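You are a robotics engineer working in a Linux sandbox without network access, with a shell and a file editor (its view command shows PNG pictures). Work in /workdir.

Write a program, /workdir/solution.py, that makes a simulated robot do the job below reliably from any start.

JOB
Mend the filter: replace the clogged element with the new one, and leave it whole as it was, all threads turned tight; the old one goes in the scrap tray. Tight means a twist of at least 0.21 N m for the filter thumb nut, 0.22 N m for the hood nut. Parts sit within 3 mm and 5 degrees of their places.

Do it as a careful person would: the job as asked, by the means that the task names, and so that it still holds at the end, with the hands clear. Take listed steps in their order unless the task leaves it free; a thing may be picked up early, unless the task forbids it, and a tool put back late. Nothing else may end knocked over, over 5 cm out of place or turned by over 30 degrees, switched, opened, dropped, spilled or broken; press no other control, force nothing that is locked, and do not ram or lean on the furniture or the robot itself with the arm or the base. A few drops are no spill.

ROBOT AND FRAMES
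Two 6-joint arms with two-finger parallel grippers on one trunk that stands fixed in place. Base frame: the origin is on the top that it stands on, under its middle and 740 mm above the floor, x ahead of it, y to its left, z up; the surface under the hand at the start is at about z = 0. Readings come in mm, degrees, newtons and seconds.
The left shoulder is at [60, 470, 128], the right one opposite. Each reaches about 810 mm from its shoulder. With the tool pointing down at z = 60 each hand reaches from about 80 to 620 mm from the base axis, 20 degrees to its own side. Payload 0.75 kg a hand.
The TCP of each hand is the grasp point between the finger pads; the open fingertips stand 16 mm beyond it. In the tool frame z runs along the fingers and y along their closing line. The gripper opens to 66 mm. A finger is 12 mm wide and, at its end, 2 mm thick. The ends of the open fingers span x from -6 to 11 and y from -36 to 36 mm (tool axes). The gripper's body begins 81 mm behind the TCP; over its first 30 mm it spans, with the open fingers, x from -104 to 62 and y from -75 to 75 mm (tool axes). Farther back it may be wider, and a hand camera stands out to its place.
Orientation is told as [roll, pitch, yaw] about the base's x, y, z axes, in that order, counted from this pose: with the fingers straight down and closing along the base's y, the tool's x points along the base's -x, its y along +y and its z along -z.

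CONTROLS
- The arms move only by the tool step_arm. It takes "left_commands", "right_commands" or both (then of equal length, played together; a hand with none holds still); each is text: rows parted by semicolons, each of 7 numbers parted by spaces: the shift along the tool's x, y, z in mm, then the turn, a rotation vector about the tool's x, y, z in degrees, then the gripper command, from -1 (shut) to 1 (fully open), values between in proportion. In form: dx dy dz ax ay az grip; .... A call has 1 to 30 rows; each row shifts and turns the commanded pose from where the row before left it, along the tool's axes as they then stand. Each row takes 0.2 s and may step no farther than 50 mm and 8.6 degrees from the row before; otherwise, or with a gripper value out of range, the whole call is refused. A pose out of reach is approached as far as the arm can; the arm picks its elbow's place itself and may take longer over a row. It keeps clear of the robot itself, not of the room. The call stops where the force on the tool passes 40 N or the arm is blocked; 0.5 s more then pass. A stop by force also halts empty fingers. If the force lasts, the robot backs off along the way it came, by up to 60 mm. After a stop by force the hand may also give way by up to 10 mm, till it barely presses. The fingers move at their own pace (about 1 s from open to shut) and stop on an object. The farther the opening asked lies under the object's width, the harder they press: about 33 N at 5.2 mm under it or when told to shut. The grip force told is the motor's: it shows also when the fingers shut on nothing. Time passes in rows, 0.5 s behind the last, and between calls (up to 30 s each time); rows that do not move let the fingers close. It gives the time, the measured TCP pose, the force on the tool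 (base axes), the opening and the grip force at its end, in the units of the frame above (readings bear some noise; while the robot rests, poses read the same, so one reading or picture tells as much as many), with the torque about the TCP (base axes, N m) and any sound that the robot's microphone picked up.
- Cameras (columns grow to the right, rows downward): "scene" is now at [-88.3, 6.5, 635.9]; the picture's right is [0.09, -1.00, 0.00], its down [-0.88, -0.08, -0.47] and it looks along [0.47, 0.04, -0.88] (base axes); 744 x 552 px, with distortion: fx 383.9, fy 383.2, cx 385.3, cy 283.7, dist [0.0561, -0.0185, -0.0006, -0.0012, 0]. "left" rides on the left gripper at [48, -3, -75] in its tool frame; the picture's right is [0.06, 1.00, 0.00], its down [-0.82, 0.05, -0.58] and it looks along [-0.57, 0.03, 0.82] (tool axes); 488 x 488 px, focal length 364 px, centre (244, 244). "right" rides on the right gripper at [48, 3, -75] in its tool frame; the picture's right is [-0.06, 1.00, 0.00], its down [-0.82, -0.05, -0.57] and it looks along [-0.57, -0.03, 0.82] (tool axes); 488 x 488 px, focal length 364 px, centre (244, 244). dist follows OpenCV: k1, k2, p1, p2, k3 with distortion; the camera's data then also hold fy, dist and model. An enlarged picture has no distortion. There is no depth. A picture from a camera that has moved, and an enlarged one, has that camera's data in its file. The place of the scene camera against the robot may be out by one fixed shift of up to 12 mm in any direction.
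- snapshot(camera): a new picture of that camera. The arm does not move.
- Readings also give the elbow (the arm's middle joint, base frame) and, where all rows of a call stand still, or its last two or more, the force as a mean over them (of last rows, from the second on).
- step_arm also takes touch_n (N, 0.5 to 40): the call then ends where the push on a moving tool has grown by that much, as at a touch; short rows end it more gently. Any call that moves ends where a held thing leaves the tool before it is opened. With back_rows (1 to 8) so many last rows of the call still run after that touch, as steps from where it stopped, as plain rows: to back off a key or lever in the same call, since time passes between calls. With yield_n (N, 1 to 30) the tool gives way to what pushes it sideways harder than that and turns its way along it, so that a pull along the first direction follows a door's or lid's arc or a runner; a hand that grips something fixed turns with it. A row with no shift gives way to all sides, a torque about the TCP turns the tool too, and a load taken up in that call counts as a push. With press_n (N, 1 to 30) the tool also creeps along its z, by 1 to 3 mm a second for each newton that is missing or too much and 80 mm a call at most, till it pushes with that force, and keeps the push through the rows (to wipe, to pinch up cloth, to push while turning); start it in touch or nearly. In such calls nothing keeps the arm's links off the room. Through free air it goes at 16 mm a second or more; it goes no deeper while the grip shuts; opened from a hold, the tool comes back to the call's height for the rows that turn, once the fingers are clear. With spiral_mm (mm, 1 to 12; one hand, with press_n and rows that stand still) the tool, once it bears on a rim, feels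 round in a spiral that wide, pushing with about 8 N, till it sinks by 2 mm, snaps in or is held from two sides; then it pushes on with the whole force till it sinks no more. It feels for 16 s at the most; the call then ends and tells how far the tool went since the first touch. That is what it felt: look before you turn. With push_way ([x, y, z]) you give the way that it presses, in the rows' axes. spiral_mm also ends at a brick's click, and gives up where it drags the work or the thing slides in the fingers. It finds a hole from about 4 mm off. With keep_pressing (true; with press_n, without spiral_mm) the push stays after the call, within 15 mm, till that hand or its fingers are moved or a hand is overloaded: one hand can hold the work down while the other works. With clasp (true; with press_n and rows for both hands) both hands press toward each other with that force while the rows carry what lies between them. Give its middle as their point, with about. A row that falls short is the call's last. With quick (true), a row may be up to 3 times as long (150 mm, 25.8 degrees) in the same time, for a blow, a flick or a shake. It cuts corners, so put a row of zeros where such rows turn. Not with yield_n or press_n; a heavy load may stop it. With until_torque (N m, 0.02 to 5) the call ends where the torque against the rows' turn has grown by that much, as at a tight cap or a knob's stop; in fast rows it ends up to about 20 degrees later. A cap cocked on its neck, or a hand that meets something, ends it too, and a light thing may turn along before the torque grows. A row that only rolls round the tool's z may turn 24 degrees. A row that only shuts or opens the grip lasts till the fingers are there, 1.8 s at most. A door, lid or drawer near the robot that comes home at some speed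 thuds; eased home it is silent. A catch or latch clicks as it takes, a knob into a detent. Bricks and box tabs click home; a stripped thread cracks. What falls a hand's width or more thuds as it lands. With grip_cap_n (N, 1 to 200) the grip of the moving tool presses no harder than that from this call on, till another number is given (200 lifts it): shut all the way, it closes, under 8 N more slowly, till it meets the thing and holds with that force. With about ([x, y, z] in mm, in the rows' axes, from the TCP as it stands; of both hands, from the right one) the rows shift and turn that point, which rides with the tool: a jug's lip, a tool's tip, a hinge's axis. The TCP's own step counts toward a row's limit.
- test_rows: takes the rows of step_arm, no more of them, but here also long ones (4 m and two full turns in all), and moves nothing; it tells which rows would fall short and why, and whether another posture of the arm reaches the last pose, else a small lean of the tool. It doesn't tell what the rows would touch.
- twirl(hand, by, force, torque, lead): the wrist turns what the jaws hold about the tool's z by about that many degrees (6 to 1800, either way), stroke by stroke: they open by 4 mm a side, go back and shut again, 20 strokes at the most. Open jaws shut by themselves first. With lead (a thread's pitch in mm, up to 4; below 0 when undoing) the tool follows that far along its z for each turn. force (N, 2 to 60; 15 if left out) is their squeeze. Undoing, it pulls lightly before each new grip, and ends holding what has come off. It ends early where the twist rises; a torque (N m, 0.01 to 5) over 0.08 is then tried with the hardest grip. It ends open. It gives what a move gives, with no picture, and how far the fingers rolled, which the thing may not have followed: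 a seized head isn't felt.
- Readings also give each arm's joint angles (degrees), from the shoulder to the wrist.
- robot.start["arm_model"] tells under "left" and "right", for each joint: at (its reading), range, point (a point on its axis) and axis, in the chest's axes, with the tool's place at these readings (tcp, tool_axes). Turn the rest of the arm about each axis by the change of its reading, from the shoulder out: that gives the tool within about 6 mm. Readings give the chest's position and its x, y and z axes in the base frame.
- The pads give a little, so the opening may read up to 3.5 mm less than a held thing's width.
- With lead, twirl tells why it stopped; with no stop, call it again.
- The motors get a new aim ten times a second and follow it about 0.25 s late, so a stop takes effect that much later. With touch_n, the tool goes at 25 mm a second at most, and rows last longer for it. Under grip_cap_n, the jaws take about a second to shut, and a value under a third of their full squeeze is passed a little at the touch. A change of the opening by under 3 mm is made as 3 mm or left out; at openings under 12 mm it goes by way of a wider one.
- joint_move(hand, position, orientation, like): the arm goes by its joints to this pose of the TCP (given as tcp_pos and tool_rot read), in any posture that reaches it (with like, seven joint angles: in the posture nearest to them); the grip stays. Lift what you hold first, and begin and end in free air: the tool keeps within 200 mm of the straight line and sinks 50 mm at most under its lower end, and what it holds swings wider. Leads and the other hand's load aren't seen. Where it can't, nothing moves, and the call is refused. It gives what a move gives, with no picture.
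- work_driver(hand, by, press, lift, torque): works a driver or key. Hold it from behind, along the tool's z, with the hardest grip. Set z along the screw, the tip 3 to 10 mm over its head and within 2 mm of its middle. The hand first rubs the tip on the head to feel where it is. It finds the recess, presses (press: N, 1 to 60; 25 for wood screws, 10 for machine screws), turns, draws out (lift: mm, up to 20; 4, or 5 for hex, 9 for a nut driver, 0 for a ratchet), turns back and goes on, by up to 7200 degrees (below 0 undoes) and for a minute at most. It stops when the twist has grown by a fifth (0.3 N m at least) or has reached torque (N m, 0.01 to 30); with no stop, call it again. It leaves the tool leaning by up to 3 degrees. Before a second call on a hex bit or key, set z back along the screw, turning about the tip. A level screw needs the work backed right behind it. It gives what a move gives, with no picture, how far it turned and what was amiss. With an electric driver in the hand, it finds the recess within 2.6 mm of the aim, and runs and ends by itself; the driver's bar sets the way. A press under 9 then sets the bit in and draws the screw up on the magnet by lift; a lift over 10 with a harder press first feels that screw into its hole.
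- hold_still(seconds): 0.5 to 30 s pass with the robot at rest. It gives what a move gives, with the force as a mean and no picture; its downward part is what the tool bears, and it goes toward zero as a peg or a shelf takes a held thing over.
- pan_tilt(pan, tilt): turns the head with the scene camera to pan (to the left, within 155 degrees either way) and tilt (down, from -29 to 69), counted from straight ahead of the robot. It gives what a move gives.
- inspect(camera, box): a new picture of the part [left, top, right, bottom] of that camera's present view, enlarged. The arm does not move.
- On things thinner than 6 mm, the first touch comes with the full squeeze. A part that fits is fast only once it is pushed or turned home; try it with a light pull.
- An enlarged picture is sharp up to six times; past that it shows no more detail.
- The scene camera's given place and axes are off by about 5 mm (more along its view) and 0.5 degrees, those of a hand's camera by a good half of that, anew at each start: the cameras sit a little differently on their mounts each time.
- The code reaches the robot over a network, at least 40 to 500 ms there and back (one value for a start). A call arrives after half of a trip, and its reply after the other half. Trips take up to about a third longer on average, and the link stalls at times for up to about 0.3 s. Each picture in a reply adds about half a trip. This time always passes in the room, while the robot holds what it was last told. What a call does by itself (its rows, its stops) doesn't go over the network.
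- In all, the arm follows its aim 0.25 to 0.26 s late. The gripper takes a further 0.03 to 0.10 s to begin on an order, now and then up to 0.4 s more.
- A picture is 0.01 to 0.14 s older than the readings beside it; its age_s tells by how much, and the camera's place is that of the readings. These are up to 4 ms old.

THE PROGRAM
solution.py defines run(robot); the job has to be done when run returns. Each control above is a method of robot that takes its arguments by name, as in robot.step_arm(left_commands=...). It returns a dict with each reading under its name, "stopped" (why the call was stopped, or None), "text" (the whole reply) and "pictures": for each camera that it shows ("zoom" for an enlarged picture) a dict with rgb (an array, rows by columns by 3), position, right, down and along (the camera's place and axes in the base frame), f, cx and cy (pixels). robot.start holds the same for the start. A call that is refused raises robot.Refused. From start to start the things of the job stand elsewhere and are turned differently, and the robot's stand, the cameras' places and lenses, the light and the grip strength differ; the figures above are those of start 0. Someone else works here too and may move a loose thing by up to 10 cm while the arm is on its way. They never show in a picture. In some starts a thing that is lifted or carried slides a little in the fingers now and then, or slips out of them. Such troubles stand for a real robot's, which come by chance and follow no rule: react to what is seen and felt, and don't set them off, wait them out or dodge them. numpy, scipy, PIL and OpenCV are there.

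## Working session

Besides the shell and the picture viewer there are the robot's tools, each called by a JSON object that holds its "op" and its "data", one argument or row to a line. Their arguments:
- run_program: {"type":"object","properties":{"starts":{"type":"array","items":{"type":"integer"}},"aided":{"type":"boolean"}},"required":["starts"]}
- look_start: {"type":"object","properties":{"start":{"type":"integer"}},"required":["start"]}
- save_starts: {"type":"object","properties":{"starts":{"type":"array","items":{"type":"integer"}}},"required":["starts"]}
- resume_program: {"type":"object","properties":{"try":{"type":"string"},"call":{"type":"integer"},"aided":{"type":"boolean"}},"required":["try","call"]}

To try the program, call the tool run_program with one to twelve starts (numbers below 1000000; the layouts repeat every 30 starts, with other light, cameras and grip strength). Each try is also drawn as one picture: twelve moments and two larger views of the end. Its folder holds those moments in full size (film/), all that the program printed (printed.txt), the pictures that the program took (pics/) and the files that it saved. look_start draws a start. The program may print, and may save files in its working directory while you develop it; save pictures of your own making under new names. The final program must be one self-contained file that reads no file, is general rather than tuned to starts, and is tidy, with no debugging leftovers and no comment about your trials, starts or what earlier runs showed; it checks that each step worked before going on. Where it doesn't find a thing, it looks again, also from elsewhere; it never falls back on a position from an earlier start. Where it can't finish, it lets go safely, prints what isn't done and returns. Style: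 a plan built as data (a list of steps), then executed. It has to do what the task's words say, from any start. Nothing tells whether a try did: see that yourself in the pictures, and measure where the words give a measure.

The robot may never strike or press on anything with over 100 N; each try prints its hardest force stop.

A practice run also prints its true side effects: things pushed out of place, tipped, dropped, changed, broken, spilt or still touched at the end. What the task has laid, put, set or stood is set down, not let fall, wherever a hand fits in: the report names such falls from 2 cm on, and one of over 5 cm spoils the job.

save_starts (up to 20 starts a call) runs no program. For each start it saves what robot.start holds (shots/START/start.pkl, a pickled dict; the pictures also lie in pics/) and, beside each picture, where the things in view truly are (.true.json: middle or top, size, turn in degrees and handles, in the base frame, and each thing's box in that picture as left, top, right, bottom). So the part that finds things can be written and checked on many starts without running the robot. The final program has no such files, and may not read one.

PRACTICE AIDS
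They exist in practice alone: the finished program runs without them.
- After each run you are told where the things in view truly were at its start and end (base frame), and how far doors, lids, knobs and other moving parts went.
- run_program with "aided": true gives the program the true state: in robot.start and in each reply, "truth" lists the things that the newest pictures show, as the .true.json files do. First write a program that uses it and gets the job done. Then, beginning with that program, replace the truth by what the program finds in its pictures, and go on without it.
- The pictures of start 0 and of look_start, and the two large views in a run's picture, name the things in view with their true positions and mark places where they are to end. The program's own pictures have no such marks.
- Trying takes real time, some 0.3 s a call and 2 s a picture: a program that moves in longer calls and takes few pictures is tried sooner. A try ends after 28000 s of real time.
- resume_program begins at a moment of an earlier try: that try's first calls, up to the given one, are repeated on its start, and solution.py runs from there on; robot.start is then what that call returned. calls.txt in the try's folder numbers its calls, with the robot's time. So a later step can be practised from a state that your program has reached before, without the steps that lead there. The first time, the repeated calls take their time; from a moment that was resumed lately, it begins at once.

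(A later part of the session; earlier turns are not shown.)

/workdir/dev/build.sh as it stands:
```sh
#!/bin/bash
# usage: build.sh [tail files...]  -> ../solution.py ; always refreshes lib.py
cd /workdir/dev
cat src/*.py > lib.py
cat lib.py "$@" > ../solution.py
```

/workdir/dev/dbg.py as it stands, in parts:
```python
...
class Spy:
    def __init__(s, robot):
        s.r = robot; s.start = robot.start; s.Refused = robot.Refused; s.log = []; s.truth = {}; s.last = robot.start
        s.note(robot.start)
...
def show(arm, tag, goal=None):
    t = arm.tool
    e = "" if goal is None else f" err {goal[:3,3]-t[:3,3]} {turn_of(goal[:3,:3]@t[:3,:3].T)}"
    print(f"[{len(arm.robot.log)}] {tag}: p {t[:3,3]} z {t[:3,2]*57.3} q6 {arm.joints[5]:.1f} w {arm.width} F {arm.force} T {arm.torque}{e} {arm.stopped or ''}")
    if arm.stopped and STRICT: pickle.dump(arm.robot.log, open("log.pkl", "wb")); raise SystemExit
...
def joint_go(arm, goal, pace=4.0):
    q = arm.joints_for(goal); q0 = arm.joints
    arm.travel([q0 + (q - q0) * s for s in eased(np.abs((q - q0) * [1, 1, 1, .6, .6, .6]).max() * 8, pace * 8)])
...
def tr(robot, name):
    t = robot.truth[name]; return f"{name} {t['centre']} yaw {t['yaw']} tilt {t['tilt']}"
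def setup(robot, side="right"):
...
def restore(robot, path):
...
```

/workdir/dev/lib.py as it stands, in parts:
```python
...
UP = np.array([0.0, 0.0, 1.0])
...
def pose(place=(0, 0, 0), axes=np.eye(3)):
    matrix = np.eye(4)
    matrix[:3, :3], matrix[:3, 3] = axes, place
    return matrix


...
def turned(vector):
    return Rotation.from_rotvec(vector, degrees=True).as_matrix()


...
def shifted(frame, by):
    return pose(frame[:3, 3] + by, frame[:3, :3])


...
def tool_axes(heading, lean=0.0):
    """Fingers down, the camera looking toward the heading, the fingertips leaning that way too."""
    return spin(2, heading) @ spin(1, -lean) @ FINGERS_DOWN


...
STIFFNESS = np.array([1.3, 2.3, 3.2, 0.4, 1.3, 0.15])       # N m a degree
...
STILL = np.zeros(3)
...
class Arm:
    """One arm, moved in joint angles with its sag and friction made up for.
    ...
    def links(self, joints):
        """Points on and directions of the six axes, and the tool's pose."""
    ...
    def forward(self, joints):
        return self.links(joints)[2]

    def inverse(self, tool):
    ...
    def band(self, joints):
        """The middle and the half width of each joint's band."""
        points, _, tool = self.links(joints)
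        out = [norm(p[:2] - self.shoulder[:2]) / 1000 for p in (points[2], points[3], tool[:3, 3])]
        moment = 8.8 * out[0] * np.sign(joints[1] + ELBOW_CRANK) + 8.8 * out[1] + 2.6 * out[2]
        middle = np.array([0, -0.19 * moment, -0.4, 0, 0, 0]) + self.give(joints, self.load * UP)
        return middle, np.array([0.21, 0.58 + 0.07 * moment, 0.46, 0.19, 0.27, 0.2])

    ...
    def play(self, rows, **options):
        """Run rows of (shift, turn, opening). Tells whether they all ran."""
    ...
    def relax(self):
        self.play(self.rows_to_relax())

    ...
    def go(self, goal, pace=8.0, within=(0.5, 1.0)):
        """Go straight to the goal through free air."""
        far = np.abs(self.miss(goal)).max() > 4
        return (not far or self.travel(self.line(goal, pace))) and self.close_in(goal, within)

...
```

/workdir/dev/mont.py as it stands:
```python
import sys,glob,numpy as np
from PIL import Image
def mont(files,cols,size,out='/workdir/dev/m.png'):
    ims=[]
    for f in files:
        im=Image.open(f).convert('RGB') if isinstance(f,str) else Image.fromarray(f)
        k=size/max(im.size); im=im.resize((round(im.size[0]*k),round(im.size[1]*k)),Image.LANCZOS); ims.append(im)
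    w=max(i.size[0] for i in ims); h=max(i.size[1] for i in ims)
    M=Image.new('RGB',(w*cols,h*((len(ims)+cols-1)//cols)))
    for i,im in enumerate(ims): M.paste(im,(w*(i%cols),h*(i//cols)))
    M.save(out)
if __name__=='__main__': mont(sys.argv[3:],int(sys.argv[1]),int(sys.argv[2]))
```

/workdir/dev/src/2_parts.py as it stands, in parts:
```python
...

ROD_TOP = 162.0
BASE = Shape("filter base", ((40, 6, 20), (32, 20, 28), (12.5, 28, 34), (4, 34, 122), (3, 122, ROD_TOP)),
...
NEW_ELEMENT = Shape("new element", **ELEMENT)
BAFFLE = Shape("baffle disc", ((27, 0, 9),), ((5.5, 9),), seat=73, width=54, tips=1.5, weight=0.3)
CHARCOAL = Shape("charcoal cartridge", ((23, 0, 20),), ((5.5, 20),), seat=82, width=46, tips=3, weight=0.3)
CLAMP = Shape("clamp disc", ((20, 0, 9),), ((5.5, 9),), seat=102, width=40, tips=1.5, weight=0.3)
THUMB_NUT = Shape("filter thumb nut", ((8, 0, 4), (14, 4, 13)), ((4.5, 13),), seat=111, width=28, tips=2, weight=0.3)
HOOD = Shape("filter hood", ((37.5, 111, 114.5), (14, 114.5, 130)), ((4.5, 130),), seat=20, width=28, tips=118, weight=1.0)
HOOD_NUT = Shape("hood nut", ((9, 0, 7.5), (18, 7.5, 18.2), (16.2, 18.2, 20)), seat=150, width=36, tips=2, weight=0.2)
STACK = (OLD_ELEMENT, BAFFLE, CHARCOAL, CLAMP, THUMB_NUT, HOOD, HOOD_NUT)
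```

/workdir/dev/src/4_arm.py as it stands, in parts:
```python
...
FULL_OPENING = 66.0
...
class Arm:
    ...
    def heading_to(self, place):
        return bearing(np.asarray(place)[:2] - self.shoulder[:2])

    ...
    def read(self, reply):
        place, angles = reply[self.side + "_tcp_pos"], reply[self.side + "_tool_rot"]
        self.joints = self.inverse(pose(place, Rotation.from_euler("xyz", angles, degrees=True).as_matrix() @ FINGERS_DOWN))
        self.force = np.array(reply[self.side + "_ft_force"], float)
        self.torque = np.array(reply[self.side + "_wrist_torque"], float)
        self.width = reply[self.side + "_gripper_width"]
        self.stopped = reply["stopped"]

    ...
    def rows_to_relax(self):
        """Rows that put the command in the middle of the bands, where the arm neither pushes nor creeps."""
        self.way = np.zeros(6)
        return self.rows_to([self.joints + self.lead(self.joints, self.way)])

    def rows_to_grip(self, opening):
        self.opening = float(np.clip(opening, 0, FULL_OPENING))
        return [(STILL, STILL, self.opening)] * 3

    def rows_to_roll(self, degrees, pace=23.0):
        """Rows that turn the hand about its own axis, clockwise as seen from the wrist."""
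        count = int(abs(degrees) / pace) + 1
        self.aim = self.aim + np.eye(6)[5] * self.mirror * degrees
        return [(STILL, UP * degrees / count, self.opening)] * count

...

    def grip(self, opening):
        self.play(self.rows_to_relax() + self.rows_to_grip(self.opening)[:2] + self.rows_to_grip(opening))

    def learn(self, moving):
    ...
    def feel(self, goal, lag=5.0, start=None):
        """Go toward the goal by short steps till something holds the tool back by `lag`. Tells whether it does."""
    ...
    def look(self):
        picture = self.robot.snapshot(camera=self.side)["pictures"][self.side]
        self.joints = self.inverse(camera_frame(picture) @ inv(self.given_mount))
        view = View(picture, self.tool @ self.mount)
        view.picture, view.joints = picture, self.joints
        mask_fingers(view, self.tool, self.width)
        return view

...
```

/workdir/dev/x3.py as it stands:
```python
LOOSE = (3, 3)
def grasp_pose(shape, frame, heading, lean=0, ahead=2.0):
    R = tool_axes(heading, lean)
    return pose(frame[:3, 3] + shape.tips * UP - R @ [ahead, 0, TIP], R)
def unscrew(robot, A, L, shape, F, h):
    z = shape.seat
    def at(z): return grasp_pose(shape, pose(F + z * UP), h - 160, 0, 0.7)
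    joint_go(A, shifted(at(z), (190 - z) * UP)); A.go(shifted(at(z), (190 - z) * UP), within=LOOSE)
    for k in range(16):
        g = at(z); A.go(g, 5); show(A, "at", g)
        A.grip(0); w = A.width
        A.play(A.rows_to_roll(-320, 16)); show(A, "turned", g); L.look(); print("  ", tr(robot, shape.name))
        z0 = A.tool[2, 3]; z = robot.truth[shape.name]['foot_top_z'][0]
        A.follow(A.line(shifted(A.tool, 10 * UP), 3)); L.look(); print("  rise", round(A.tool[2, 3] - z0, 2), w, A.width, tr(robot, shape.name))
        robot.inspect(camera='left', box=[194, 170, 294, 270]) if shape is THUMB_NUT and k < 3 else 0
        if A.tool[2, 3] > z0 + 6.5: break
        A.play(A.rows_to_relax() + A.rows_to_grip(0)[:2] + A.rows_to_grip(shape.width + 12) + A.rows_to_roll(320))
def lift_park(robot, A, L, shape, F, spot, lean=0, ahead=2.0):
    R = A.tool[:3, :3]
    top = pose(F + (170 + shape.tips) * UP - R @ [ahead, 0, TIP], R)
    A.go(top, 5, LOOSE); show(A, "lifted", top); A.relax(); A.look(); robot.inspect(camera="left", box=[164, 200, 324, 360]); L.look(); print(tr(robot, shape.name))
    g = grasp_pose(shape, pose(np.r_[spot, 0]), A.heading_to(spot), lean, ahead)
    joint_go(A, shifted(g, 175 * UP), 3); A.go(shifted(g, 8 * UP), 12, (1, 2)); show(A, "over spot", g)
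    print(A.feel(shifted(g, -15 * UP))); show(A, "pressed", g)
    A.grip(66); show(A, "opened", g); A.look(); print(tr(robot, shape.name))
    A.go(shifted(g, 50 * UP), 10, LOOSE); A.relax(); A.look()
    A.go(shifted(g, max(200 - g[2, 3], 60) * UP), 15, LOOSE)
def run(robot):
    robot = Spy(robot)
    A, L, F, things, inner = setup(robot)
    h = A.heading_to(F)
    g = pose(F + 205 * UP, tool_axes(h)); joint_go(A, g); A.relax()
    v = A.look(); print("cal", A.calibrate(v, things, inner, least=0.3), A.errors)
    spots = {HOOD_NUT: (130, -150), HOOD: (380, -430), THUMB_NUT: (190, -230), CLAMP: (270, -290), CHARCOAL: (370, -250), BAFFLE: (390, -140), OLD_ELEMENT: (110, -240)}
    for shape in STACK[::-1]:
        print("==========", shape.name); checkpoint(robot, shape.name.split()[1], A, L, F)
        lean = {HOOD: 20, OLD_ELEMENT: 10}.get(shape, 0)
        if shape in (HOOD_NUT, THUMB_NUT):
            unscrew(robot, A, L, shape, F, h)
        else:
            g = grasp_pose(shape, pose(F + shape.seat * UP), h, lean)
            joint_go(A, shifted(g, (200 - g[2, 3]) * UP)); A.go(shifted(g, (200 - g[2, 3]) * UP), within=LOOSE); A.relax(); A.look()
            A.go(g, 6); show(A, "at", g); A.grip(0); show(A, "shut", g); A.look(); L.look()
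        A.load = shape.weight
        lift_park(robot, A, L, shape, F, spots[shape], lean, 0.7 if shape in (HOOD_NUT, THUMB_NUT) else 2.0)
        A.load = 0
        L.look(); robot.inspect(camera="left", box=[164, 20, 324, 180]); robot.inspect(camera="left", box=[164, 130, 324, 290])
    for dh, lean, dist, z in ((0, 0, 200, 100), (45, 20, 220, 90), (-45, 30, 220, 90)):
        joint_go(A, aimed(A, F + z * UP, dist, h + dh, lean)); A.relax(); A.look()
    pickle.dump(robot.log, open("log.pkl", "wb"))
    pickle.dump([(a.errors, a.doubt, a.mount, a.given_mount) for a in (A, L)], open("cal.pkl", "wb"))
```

{"op": "run_program", "data": {
  "starts": [0],
  "aided": true
}}

```text
start 0: the program crashed; ended at 85 s after 35 calls; force stops 0; side effects: none; picture: runs/014_start0/film.png
truly, at the start (base frame, mm): new element middle [269.0, -170.0, 23.0], turned -55.0 degrees; baffle disc middle [270.0, 0.0, 78.0], turned -90.0 degrees; charcoal cartridge middle [270.0, 0.0, 92.0], turned -90.0 degrees; filter hood middle [270.0, 0.0, 85.0], turned -90.0 degrees; hood nut middle [270.0, 0.0, 160.0], turned -90.0 degrees; clogged element middle [270.0, 0.0, 51.0], turned -90.0 degrees; scrap tray top [167.0, 188.0, 4.0], turned -63.0 degrees; scrap tray middle [167.0, 188.0, 15.0], turned -63.0 degrees; filter leaflet middle [611.0, -2.0, 133.0], turned -93.0 degrees
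truly, at the end (base frame, mm): new element middle [269.0, -170.0, 23.0], turned -55.0 degrees; baffle disc middle [270.0, 0.0, 78.0], turned -90.0 degrees; charcoal cartridge middle [270.0, 0.0, 92.0], turned -90.0 degrees; clamp disc middle [270.0, 0.0, 107.0], turned -90.0 degrees; filter hood middle [270.0, 0.0, 85.0], turned -90.0 degrees; filter thumb nut middle [270.0, 0.0, 118.0], turned -90.0 degrees; hood nut middle [270.0, 0.0, 160.0], turned -90.0 degrees; clogged element middle [270.0, 0.0, 51.0], turned -90.0 degrees; scrap tray top [167.0, 188.0, 4.0], turned -63.0 degrees; scrap tray middle [167.0, 188.0, 15.0], turned -63.0 degrees; filter leaflet middle [611.0, -2.0, 133.0], turned -93.0 degrees
cal left 0.7 [-0.34 -0.02  0.08  1.15  2.04  0.22  7.89  3.47  2.59]
cal left 0.63 [ 0.13  0.6  -0.14  0.93  1.67  0.54  8.74  7.01  5.85]
cal left 0.75 [ 0.3   0.91 -0.31  1.05  1.58  0.79 10.38  8.71  7.29]
cal left 0.63 [ 0.24 -0.08 -0.75  1.03  3.05  0.68 11.88  3.52 -3.  ]
cal right 0.77 [ 0.2  -0.18 -0.13 -1.82 -1.21 -0.06 -6.42 -0.8  -0.81]
cal right 0.78 [ 0.8  -0.04 -0.1  -1.78 -1.25  0.69 -2.11 -2.37  0.16]
cal right 0.71 [ 0.77  0.4  -0.2  -1.89 -1.56  0.64 -3.79 -3.66  2.76]
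cal right 0.76 [ 0.75 -0.23  0.12 -1.92 -1.21  0.55 -2.75 -0.64 -0.63]
cal 0.801980198019802 [ 0.64 -0.42  0.45 -1.88 -1.35  0.45 -2.9   0.52 -0.15]
========== hood nut
Traceback (most recent call last):
  File "solution.py", line 777, in run
    print("==========", shape.name); checkpoint(robot, shape.name.split()[1], A, L, F)
                                     ~~~~~~~~~~^^^^^^^^^^^^^^^^^^^^^^^^^^^^^^^^^^^^^^^
  File "solution.py", line 728, in checkpoint
    n = len(robot.log) + getattr(robot, "base", 0)
        ~~~~~~~~~~~~~~~^~~~~~~~~~~~~~~~~~~~~~~~~~~
TypeError: unsupported operand type(s) for +: 'int' and 'function'
```

```bash
cd /workdir/dev; sed -i 's/s.truth = {}; s.last/s.truth = {}; s.base = 0; s.last/' dbg.py; ./build.sh dbg.py x3.py
```

```text
(no output)
```

{"op": "run_program", "data": {
  "starts": [0],
  "aided": true
}}

```text
start 0: the program ran to its end; ended at 365 s after 168 calls; force stops 0; side effects: none; picture: runs/015_start0/film.png
truly, at the start (base frame, mm): new element middle [269.0, -170.0, 23.0], turned -55.0 degrees; baffle disc middle [270.0, 0.0, 78.0], turned -90.0 degrees; charcoal cartridge middle [270.0, 0.0, 92.0], turned -90.0 degrees; filter hood middle [270.0, 0.0, 85.0], turned -90.0 degrees; hood nut middle [270.0, 0.0, 160.0], turned -90.0 degrees; clogged element middle [270.0, 0.0, 51.0], turned -90.0 degrees; scrap tray top [167.0, 188.0, 4.0], turned -63.0 degrees; scrap tray middle [167.0, 188.0, 15.0], turned -63.0 degrees; filter leaflet middle [611.0, -2.0, 133.0], turned -93.0 degrees
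truly, at the end (base frame, mm): new element middle [269.0, -170.0, 23.0], turned -55.0 degrees; baffle disc middle [269.0, 0.0, 78.0], turned -66.0 degrees; charcoal cartridge middle [269.0, 0.0, 92.0], turned -66.0 degrees; clamp disc middle [270.0, 1.0, 107.0], turned -151.0 degrees; filter hood middle [382.0, -429.0, 65.0], turned -149.0 degrees; filter thumb nut middle [270.0, 0.0, 120.0], turned -98.0 degrees; hood nut middle [130.0, -146.0, 10.0], turned -166.0 degrees; clogged element middle [270.0, 1.0, 51.0], turned -79.0 degrees; scrap tray top [167.0, 188.0, 4.0], turned -63.0 degrees; scrap tray middle [167.0, 188.0, 15.0], turned -63.0 degrees; filter leaflet middle [611.0, -2.0, 133.0], turned -93.0 degrees
4 -0.1 ] 
True
[115] pressed: p [ 129.98 -147.77   18.63] z [ -0.01   0.1  -57.3 ] q6 -1.4 w 34.7 F [ 0.3 -0.1 24. ] T [-0.52  0.17  0.1 ] err [ 0.17 -1.55 -0.13] [-0.1  -0.01 -0.45] 
[116] opened: p [ 129.97 -147.36   18.83] z [  0.02   0.2  -57.3 ] q6 -1.6 w 65.8 F [-1.3  0.3 -3. ] T [-0.11  0.   -0.04] err [ 0.18 -1.95 -0.33] [-0.2   0.02 -0.65] 
hood nut [130.0, -146.0, 10.0] yaw -166.0 tilt 0
========== filter hood
CHECKPOINT hood call 124
[128] at: p [268.5   -3.25 154.51] z [  8.24  18.1  -53.74] q6 -1.0 w 65.8 F [1.5 3.2 6.8] T [-0.37  0.18  0.02] err [-0.03 -0.19 -0.32] [-0.19  0.31 -0.15] 
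[129] shut: p [268.07  -2.35 154.32] z [  8.25  18.29 -53.67] q6 -1.1 w 27.1 F [1.9 5.7 0.8] T [ 0.11 -0.14 -0.02] err [ 0.39 -1.09 -0.13] [-0.37  0.4  -0.35] 
[133] lifted: p [267.88  -5.29 304.35] z [  8.37  18.32 -53.64] q6 -1.3 w 26.9 F [ -9.7 -20.9 -16.3] T [ 0.3  -0.2  -0.07] err [ 0.51  1.73 -0.2 ] [-0.02  0.19 -0.05] 
filter hood [270.0, -3.0, 236.0] yaw -90.0 tilt 0
[139] over spot: p [ 377.15 -430.7   142.17] z [ 19.46   2.37 -53.84] q6 -1.1 w 26.9 F [0.6 0.5 6.8] T [-0.02  0.4   0.02] err [-0.89  0.23 -7.98] [ 0.22  0.03 -0.42] 
True
[142] pressed: p [ 379.2  -430.38  134.23] z [ 20.28   2.56 -53.53] q6 -1.4 w 27.1 F [ 0.7 -0.9 19.4] T [0.19 0.61 0.14] err [-2.94 -0.09 -0.05] [ 0.09  0.92 -0.6 ] 
[143] opened: p [ 379.87 -431.4   134.62] z [ 20.43   2.7  -53.47] q6 -2.4 w 66.0 F [ 4.8  1.7 -0.4] T [-0.05  0.11  0.05] err [-3.6   0.93 -0.43] [ 0.08  1.1  -1.  ] 
filter hood [382.0, -429.0, 65.0] yaw -149.0 tilt 0
========== filter thumb nut
CHECKPOINT thumb call 151
[156] at: p [269.63  -0.41 129.2 ] z [  0.02  -0.03 -57.3 ] q6 159.6 w 66.0 F [-10.  -19.7  -6. ] T [ 0.29 -0.24  0.03] err [ 0.32 -0.29  0.3 ] [0.03 0.02 0.38] 
[158] turned: p [270.03  -0.31 130.7 ] z [  0.06   0.1  -57.3 ] q6 -159.5 w 26.9 F [ 8.3 17.6  5.6] T [-0.5   0.   -0.03] err [-0.08 -0.39 -1.2 ] [-0.12  0.02 41.29] 
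   filter thumb nut [270.0, 0.0, 120.0] yaw -131.0 tilt 0
  rise 2.85 26.9 26.5 filter thumb nut [270.0, 0.0, 120.0] yaw -124.0 tilt 0
[166] at: p [270.32  -0.21 129.62] z [  0.15   0.45 -57.3 ] q6 159.1 w 40.2 F [-3.3 -9.4 -1.1] T [-0.28  0.02  0.05] err [-0.37 -0.49  0.88] [-0.45  0.15 -0.05] 
[168] turned: p [288.94  -9.41 130.17] z [  1.37  -0.21 -57.28] q6 -106.4 w 0.0 F [ -7.  -14.   -5.6] T [ 0.34 -0.23 -0.01] err [-18.99   8.71   0.33] [-0.99  1.2  96.14] stopped in row 18 (right hand): the held thing left the tool; the commanded pose is now the measured one
```

```bash
cd /workdir/runs/015_start0; ls pics/*.png | tail -4 | tr '\n' ' '; python3 ../../dev/mont.py 3 640 $(ls pics/*.png | tail -3) $(ls film/* | tail -3); ls film; python3 - <<'E'
import pickle,numpy as np
L=pickle.load(open('log.pkl','rb'))
for i,(n,k,r) in enumerate(L):
    if i>=155 and 'clock' in r: print(i+1,n,r['clock'],r['right_tcp_pos'],r['right_tool_rot'],r['right_ft_force'],r['right_wrist_torque'],r['right_gripper_width'],r['right_gripper_force'], [l for l in r['text'].split('\n') if 'sound' in l or 'heard' in l])
E
```

```text
pics/184_zoom.png pics/193_left.png pics/195_left.png pics/196_zoom.png 00_0s.png
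01_22s.png
02_47s.png
03_68s.png
04_93s.png
05_114s.png
06_151s.png
07_178s.png
08_212s.png
09_253s.png
10_318s.png
11_365s.png
156 step_arm 337.9 [270.7, -3.4, 128.2] [-2.2, -0.5, -94.7] [-10.0, -19.7, -6.0] [0.29, -0.24, 0.03] 66.0 0.1 []
157 step_arm 340.4 [270.6, -3.2, 128.5] [-2.3, -0.4, -94.7] [6.1, 12.8, 5.0] [-0.33, 0.29, 0.03] 26.9 33.2 []
158 step_arm 345.5 [271.1, -3.3, 129.7] [-1.4, -1.7, -135.6] [8.3, 17.6, 5.6] [-0.5, 0.0, -0.03] 26.9 32.8 []
160 step_arm 348.4 [269.5, -4.6, 132.6] [-1.3, -2.2, -135.7] [-4.5, -6.2, -24.8] [0.43, -0.27, 0.0] 26.5 33.1 []
163 step_arm 354.6 [268.9, -6.8, 131.1] [-2.5, -1.1, -95.4] [-5.6, -12.6, -6.4] [0.42, -0.11, -0.01] 40.2 0.1 []
164 step_arm 355.7 [271.7, -4.2, 132.1] [-2.1, -0.2, -94.4] [-1.7, -3.9, 1.9] [-0.32, 0.24, -0.03] 40.2 0.1 []
165 step_arm 356.8 [271.6, -5.1, 129.0] [-2.1, -0.5, -94.3] [3.0, 4.4, 7.0] [-0.36, 0.14, 0.06] 40.2 0.0 []
166 step_arm 357.9 [271.4, -3.2, 128.6] [-2.1, 0.0, -94.3] [-3.3, -9.4, -1.1] [-0.28, 0.02, 0.05] 40.2 0.1 []
167 step_arm 360.2 [270.8, -4.7, 126.5] [-2.2, -0.4, -94.3] [3.1, 7.3, 0.5] [0.27, -0.07, -0.03] 37.5 33.4 []
168 step_arm 365.0 [289.9, -12.4, 129.0] [0.6, -0.8, 169.5] [-7.0, -14.0, -5.6] [0.34, -0.23, -0.01] 0.0 23.2 []
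```

View /workdir/dev/m.png

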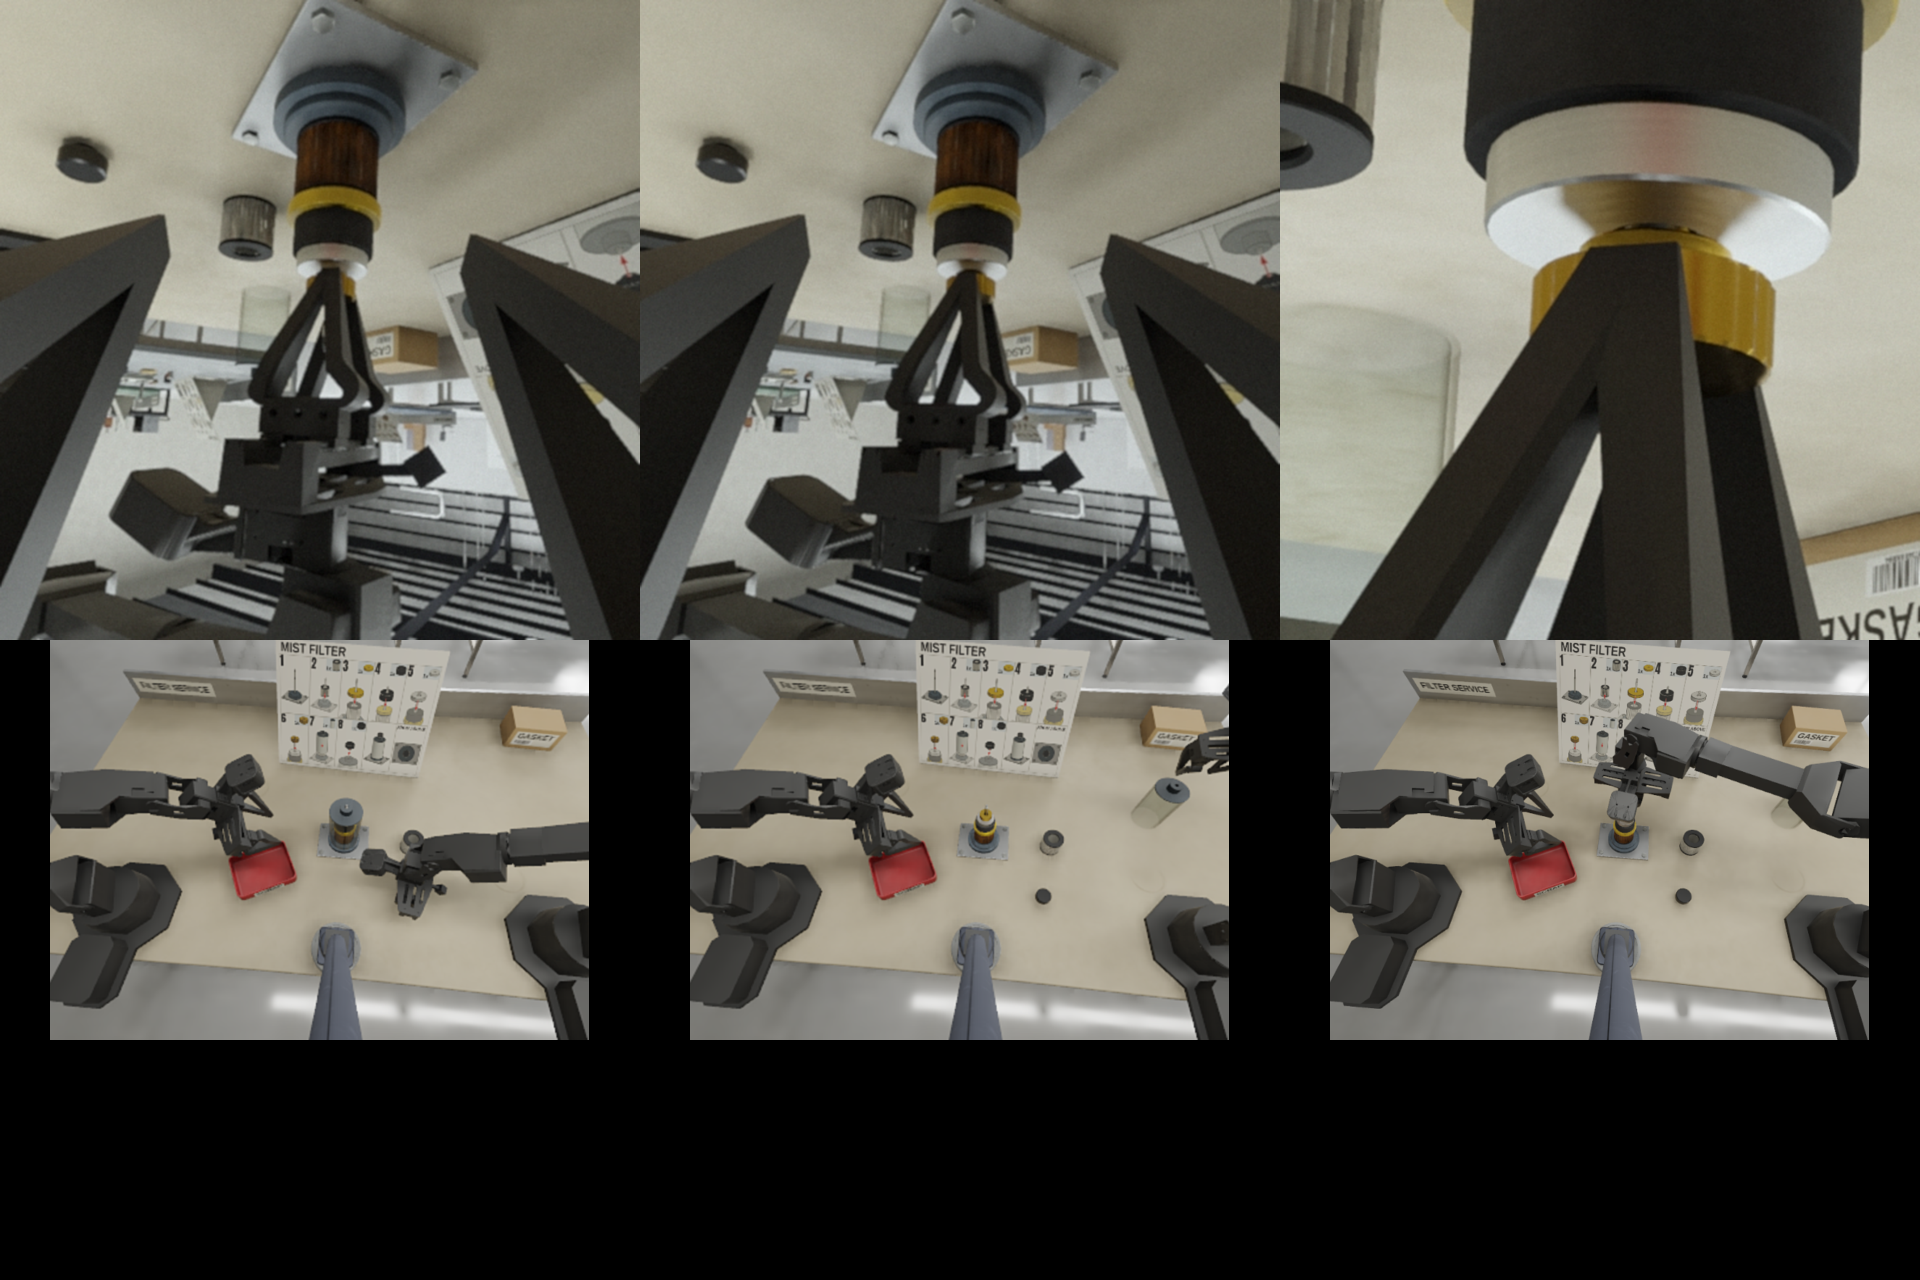

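```bash
cd /workdir/dev; cat > x4.py <<'E'
def run(robot):
    robot = Spy(robot)
    A, L, F = restore(robot, "/workdir/runs/015_start0/ck_thumb.pkl") if False else (Arm(robot, "right"), None, None)
    joint_go(A, pose((550, -420, 230), tool_axes(6))); A.go(pose((570, -420, 170), tool_axes(6))); A.relax()
    def disc():
        r = robot.last; f = np.array(r["right_mean force"]); q = A.joints; mid, half = A.band(q)
        P, ax, _ = A.links(q); tq = np.cross(ax[:3], P[3] - P[:3]) @ f / 1000
        st = -(tq - [0, .6, .2]) / STIFFNESS[:3]
        real = A.links(q + mid + np.r_[st, 0, 0, 0])[0][3]; bel = A.links(A.aim)[0][3]
        u = (bel - A.shoulder) / norm(bel - A.shoulder)
        return (real - bel) @ u, q[2]
    still = [(STILL, STILL, 66)] * 4
    def test(tag, rows_of, n=12):
        out = []
        for k in range(n):
            rows = rows_of(1 if k % 2 == 0 else -1)
            cmd = A.forward(A.aim)
            for s, t, _ in rows: cmd = cmd @ pose(s, turned(t))
            A.aim = A.inverse(cmd); A.play(rows + still); out.append(disc())
        out = np.array(out); print(tag, "radial", out[:, 0], "sd", out[:, 0].std().round(2), "\n    elbow", out[:, 1] - out[0, 1])
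    test("zero", lambda s: [])
    test("1x8", lambda s: [(UP * 8 * s, STILL, 66)])
    test("8x1", lambda s: [(UP * s, STILL, 66)] * 8)
    test("zero", lambda s: [], 6)
    test("1x1", lambda s: [(UP * s, STILL, 66)])
    test("1x.1", lambda s: [(UP * s * .1, STILL, 66)])
    test("roll", lambda s: [(STILL, UP * 20 * s, 66)] * 2)
    test("radial.3", lambda s: [(np.array([-.3, 0, 0]), STILL, 66)], 16)
    test("radial-.3", lambda s: [(np.array([.3, 0, 0]), STILL, 66)], 16)
E
./build.sh dbg.py x4.py
```

```text
(no output)
```

{"op": "run_program", "data": {
  "starts": [0]
}}

```text
start 0: the program ran to its end; ended at 242 s after 121 calls; force stops 0; side effects: none; picture: runs/016_start0/film.png
truly, at the start (base frame, mm): new element middle [269.0, -170.0, 23.0], turned -55.0 degrees; baffle disc middle [270.0, 0.0, 78.0], turned -90.0 degrees; charcoal cartridge middle [270.0, 0.0, 92.0], turned -90.0 degrees; filter hood middle [270.0, 0.0, 85.0], turned -90.0 degrees; hood nut middle [270.0, 0.0, 160.0], turned -90.0 degrees; clogged element middle [270.0, 0.0, 51.0], turned -90.0 degrees; scrap tray top [167.0, 188.0, 4.0], turned -63.0 degrees; scrap tray middle [167.0, 188.0, 15.0], turned -63.0 degrees; filter leaflet middle [611.0, -2.0, 133.0], turned -93.0 degrees
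truly, at the end (base frame, mm): new element middle [269.0, -170.0, 23.0], turned -55.0 degrees; baffle disc middle [270.0, 0.0, 78.0], turned -90.0 degrees; charcoal cartridge middle [270.0, 0.0, 92.0], turned -90.0 degrees; filter hood middle [270.0, 0.0, 85.0], turned -90.0 degrees; hood nut middle [270.0, 0.0, 160.0], turned -90.0 degrees; clogged element middle [270.0, 0.0, 51.0], turned -90.0 degrees; scrap tray top [167.0, 188.0, 4.0], turned -63.0 degrees; gasket carton middle [700.0, -550.0, 35.0], turned -95.0 degrees; scrap tray middle [167.0, 188.0, 15.0], turned -63.0 degrees; filter leaflet middle [611.0, -2.0, 133.0], turned -93.0 degrees
zero radial [-1.46 -1.42 -1.38 -1.3  -0.11  0.84  0.74  0.9   0.58  0.79  0.76  0.79] sd 1.0 
    elbow [ 0.    0.01  0.01 -0.02 -0.22 -0.46 -0.5  -0.66 -0.58 -0.75 -0.77 -0.84]
1x8 radial [-0.34  0.26 -0.6  -0.12 -0.46  0.07  0.33  0.35 -0.43  0.28  0.51 -0.4 ] sd 0.37 
    elbow [ 0.   -0.88  0.15 -0.65  0.06 -0.77 -0.3  -1.03  0.06 -0.87 -0.42 -0.51]
8x1 radial [-0.96 -0.12  0.01 -0.42 -0.31  0.3  -0.74 -0.04 -0.11 -0.49 -0.71  0.31] sd 0.39 
    elbow [ 0.   -1.19 -0.29 -0.83 -0.36 -1.23 -0.15 -1.05 -0.44 -0.78 -0.17 -1.27]
zero radial [0.49 0.66 0.71 0.48 0.4  0.36] sd 0.13 
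    elbow [ 0.   -0.19 -0.3  -0.23 -0.25 -0.27]
1x1 radial [ 0.31 -0.68  0.09 -0.44  0.59  0.25 -0.2  -0.38  0.47  0.52  0.15 -0.71] sd 0.45 
    elbow [ 0.    0.12 -0.03  0.07 -0.   -0.05  0.02  0.11  0.06  0.13  0.05  0.14]
1x.1 radial [-0.63 -0.77 -0.67 -0.95 -0.63 -0.64 -0.69 -0.7  -0.64 -0.64 -0.68  0.17] sd 0.25 
    elbow [0.   0.09 0.12 0.25 0.15 0.15 0.22 0.22 0.23 0.23 0.28 0.3 ]
roll radial [-0.2   0.52 -0.38 -0.57 -1.17  0.47  0.12 -0.62 -1.15  0.19 -1.    0.13] sd 0.58 
    elbow [ 0.   -0.17 -0.09 -0.16 -0.11 -0.15 -0.3  -0.16 -0.04 -0.01 -0.12 -0.06]
radial.3 radial [-0.02 -0.53 -0.91 -0.95 -1.18 -1.34 -1.3  -0.14 -1.02 -0.48 -0.6   0.03 -0.43 -1.11 -0.55 -1.29] sd 0.45 
    elbow [ 0.    0.1   0.09  0.02 -0.05  0.02 -0.19 -0.71 -0.76 -0.77 -0.94 -1.36 -1.49 -1.51 -1.75 -1.78]
radial-.3 radial [-0.66 -0.29 -0.97 -0.4  -0.39 -0.   -1.58 -1.08 -0.68 -0.21 -0.93 -0.76 -0.66 -1.58 -0.95 -0.74] sd 0.43 
    elbow [ 0.   -0.1   0.02 -0.1   0.03 -0.01  0.66  0.64  0.67  0.61  0.94  1.09  1.16  1.71  1.64  1.76]
```

```bash
cd /workdir/dev; python3 - <<'E'
s=open('src/4_arm.py').read()
s=s.replace('''    def grip(self, opening):
        self.play(self.rows_to_relax() + self.rows_to_grip(self.opening)[:2] + self.rows_to_grip(opening))
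''','''    def shut(self):
        self.play(self.rows_to_grip(0))

    def release(self, opening=FULL_OPENING, roll=0.0):
        rows = self.rows_to_relax() + self.rows_to_grip(self.opening)[:2] + self.rows_to_grip(opening)
        self.play(rows + (self.rows_to_roll(roll) if roll else []))
''')
open('src/4_arm.py','w').write(s)
s=open('src/2_parts.py').read()
s=s.replace("width=28, tips=2, weight=0.3","width=28, tips=4, weight=0.3").replace("width=40, tips=1.5","width=40, tips=2.5").replace("width=54, tips=1.5","width=54, tips=2").replace("width=46, tips=3","width=46, tips=6").replace("width=36, tips=2,","width=36, tips=4,").replace("ROD_TOP = 162.0","ROD_TOP = 157.0")
open('src/2_parts.py','w').write(s)
s=open('x3.py').read()
a=s.index("def unscrew"); b=s.index("def lift_park")
s=s[:a]+'''def unscrew(robot, A, L, shape, F, h):
    z = shape.seat
    def at(z): return grasp_pose(shape, pose(F + z * UP), h - 160, 0, 0.7)
    joint_go(A, shifted(at(z), (190 - z) * UP)); A.go(shifted(at(z), (190 - z) * UP), within=LOOSE)
    for k in range(16):
        g = at(z); A.go(g, 5); show(A, "at", g)
        A.shut(); show(A, "shut", g)
        A.play(A.rows_to_relax() + A.rows_to_roll(-320, 16)); show(A, "turned", g)
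        L.look(); print("  ", tr(robot, shape.name)); z = robot.truth[shape.name]['foot_top_z'][0]
        held = A.feel(shifted(A.tool, 14 * UP), 5); show(A, f"pulled {held}", g)
        if not held: break
        A.release(shape.width + 20, 320)
'''+s[b:]
s=s.replace("A.grip(66)","A.release()").replace("A.grip(0)","A.shut()")
a=s.index("    A, L, F, things, inner = setup(robot)"); b=s.index("    spots =")
s=s[:a]+'''    A, L, F = restore(robot, "/workdir/runs/015_start0/ck_thumb.pkl"); h = A.heading_to(F)
'''+s[b:]
s=s.replace("for shape in STACK[::-1]:","for shape in STACK[::-1][2:]:")
open('x3.py','w').write(s)
E
./build.sh dbg.py x3.py
```

```text
(no output)
```

{"op": "resume_program", "data": {
  "try": "015_start0",
  "call": 151,
  "aided": true
}}

```text
start 0: the program ran to its end; ended at 800 s after 264 calls; force stops 0; side effects: none; picture: runs/017_start0/film.png
truly, at the start (base frame, mm): new element middle [269.0, -170.0, 23.0], turned -55.0 degrees; baffle disc middle [270.0, 0.0, 78.0], turned -90.0 degrees; charcoal cartridge middle [270.0, 0.0, 92.0], turned -90.0 degrees; filter hood middle [270.0, 0.0, 85.0], turned -90.0 degrees; hood nut middle [270.0, 0.0, 160.0], turned -90.0 degrees; clogged element middle [270.0, 0.0, 51.0], turned -90.0 degrees; scrap tray top [167.0, 188.0, 4.0], turned -63.0 degrees; scrap tray middle [167.0, 188.0, 15.0], turned -63.0 degrees; filter leaflet middle [611.0, -2.0, 133.0], turned -93.0 degrees
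truly, at the end (base frame, mm): new element middle [269.0, -170.0, 23.0], turned -55.0 degrees; baffle disc middle [393.0, -138.0, 5.0], turned -112.0 degrees; charcoal cartridge middle [369.0, -251.0, 10.0], turned -122.0 degrees; clamp disc middle [269.0, -290.0, 5.0], turned -115.0 degrees; filter hood middle [382.0, -429.0, 65.0], turned -149.0 degrees; filter thumb nut middle [190.0, -229.0, 7.0], turned -178.0 degrees; hood nut middle [130.0, -146.0, 10.0], turned -166.0 degrees; clogged element middle [109.0, -237.0, 23.0], turned -80.0 degrees; scrap tray top [167.0, 188.0, 4.0], turned -63.0 degrees; scrap tray middle [167.0, 188.0, 15.0], turned -63.0 degrees; filter leaflet middle [611.0, -2.0, 133.0], turned -93.0 degrees
.78] z [  0.15   0.49 -57.3 ] q6 -1.2 w 65.5 F [ 4.8  4.4 -0.1] T [-0.25  0.29  0.05] err [-2.04 -0.62 -3.28] [-0.49  0.15  0.1 ] 
charcoal cartridge [369.0, -251.0, 10.0] yaw -122.0 tilt 0
========== baffle disc
CHECKPOINT disc call 320
[185] at: p [269.41  -2.46  87.17] z [ -0.2   -0.44 -57.3 ] q6 -0.3 w 65.5 F [-1.5 -3.7 -8. ] T [ 0.35 -0.13  0.  ] err [1.41 4.28 4.33] [ 0.44 -0.2   0.56] 
[186] shut: p [269.5   -1.56  89.58] z [ -0.16  -0.35 -57.3 ] q6 -0.4 w 52.2 F [ 1.9  3.2 -0.7] T [0.15 0.01 0.02] err [1.32 3.38 1.92] [ 0.35 -0.16  0.47] 
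[190] lifted: p [271.2    2.64 187.04] z [  0.12   0.29 -57.3 ] q6 -0.0 w 52.2 F [ -8.3 -16.5  -5.9] T [-0.33  0.2  -0.01] err [-0.33 -0.72  1.44] [-0.66  0.27  0.28] 
baffle disc [270.0, 1.0, 167.0] yaw -91.0 tilt 1
[202] over spot: p [ 392.14 -138.89   25.88] z [ -0.53  -0.32 -57.3 ] q6 -1.1 w 52.2 F [-6.1 -6.7  1.4] T [-0.33  0.23  0.03] err [-0.72  0.3  -7.38] [ 0.32 -0.53 -0.06] 
True
[205] pressed: p [ 392.28 -138.9    17.03] z [ -0.12  -0.01 -57.3 ] q6 -0.9 w 52.2 F [ 7.2  5.8 15.8] T [-0.49  0.22 -0.02] err [-0.86  0.32  1.47] [ 0.01 -0.12  0.08] 
[206] opened: p [ 393.89 -140.78   17.27] z [  0.16  -0.15 -57.3 ] q6 -0.7 w 66.0 F [ 4.3  4.8 -1. ] T [-0.12  0.    0.05] err [-2.48  2.19  1.23] [0.15 0.16 0.27] 
baffle disc [393.0, -138.0, 5.0] yaw -112.0 tilt 0
========== clogged element
CHECKPOINT element call 365
[229] at: p [268.66   0.39  82.98] z [  4.31   9.42 -56.36] q6 -0.5 w 66.0 F [-7.7 -2.5 38.6] T [ 0.66 -0.94 -0.11] err [ 0.97 -1.2  -3.38] [-0.35  0.24  0.12] 
[230] shut: p [268.75   0.51  82.91] z [  4.5    9.44 -56.34] q6 -0.5 w 48.5 F [-11.6  -8.3  32. ] T [ 0.41 -0.95 -0.07] err [ 0.89 -1.32 -3.31] [-0.36  0.46 -0.06] 
[235] lifted: p [271.38  -3.41 219.84] z [  4.52   9.1  -56.39] q6 -0.6 w 48.5 F [ -8.1 -18.   -8.5] T [-0.02 -0.04 -0.03] err [-1.86  2.49  1.75] [ 0.28 -0.01  0.54] 
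clogged element [271.0, -5.0, 183.0] yaw -92.0 tilt 3
[242] over spot: p [ 109.67 -241.28   58.67] z [  2.21   9.61 -56.44] q6 -1.1 w 48.5 F [-0.8  1.7  7. ] T [-0.45  0.07  0.01] err [ 0.14  0.41 -7.07] [0.11 0.08 0.12] 
True
[245] pressed: p [ 110.03 -237.67   53.64] z [  2.23  10.71 -56.25] q6 -1.4 w 48.3 F [-1.5 -3.  27.3] T [-0.47  0.03  0.12] err [-0.22 -3.21 -2.05] [-1.01  0.09  0.12] 
[246] opened: p [ 108.92 -237.3    53.52] z [  1.98  10.87 -56.22] q6 -1.5 w 66.0 F [ 0.9  3.  -5.7] T [ 0.34 -0.14  0.02] err [ 0.89 -3.58 -1.93] [-1.17 -0.17  0.17] 
clogged element [109.0, -237.0, 23.0] yaw -80.0 tilt 0
```

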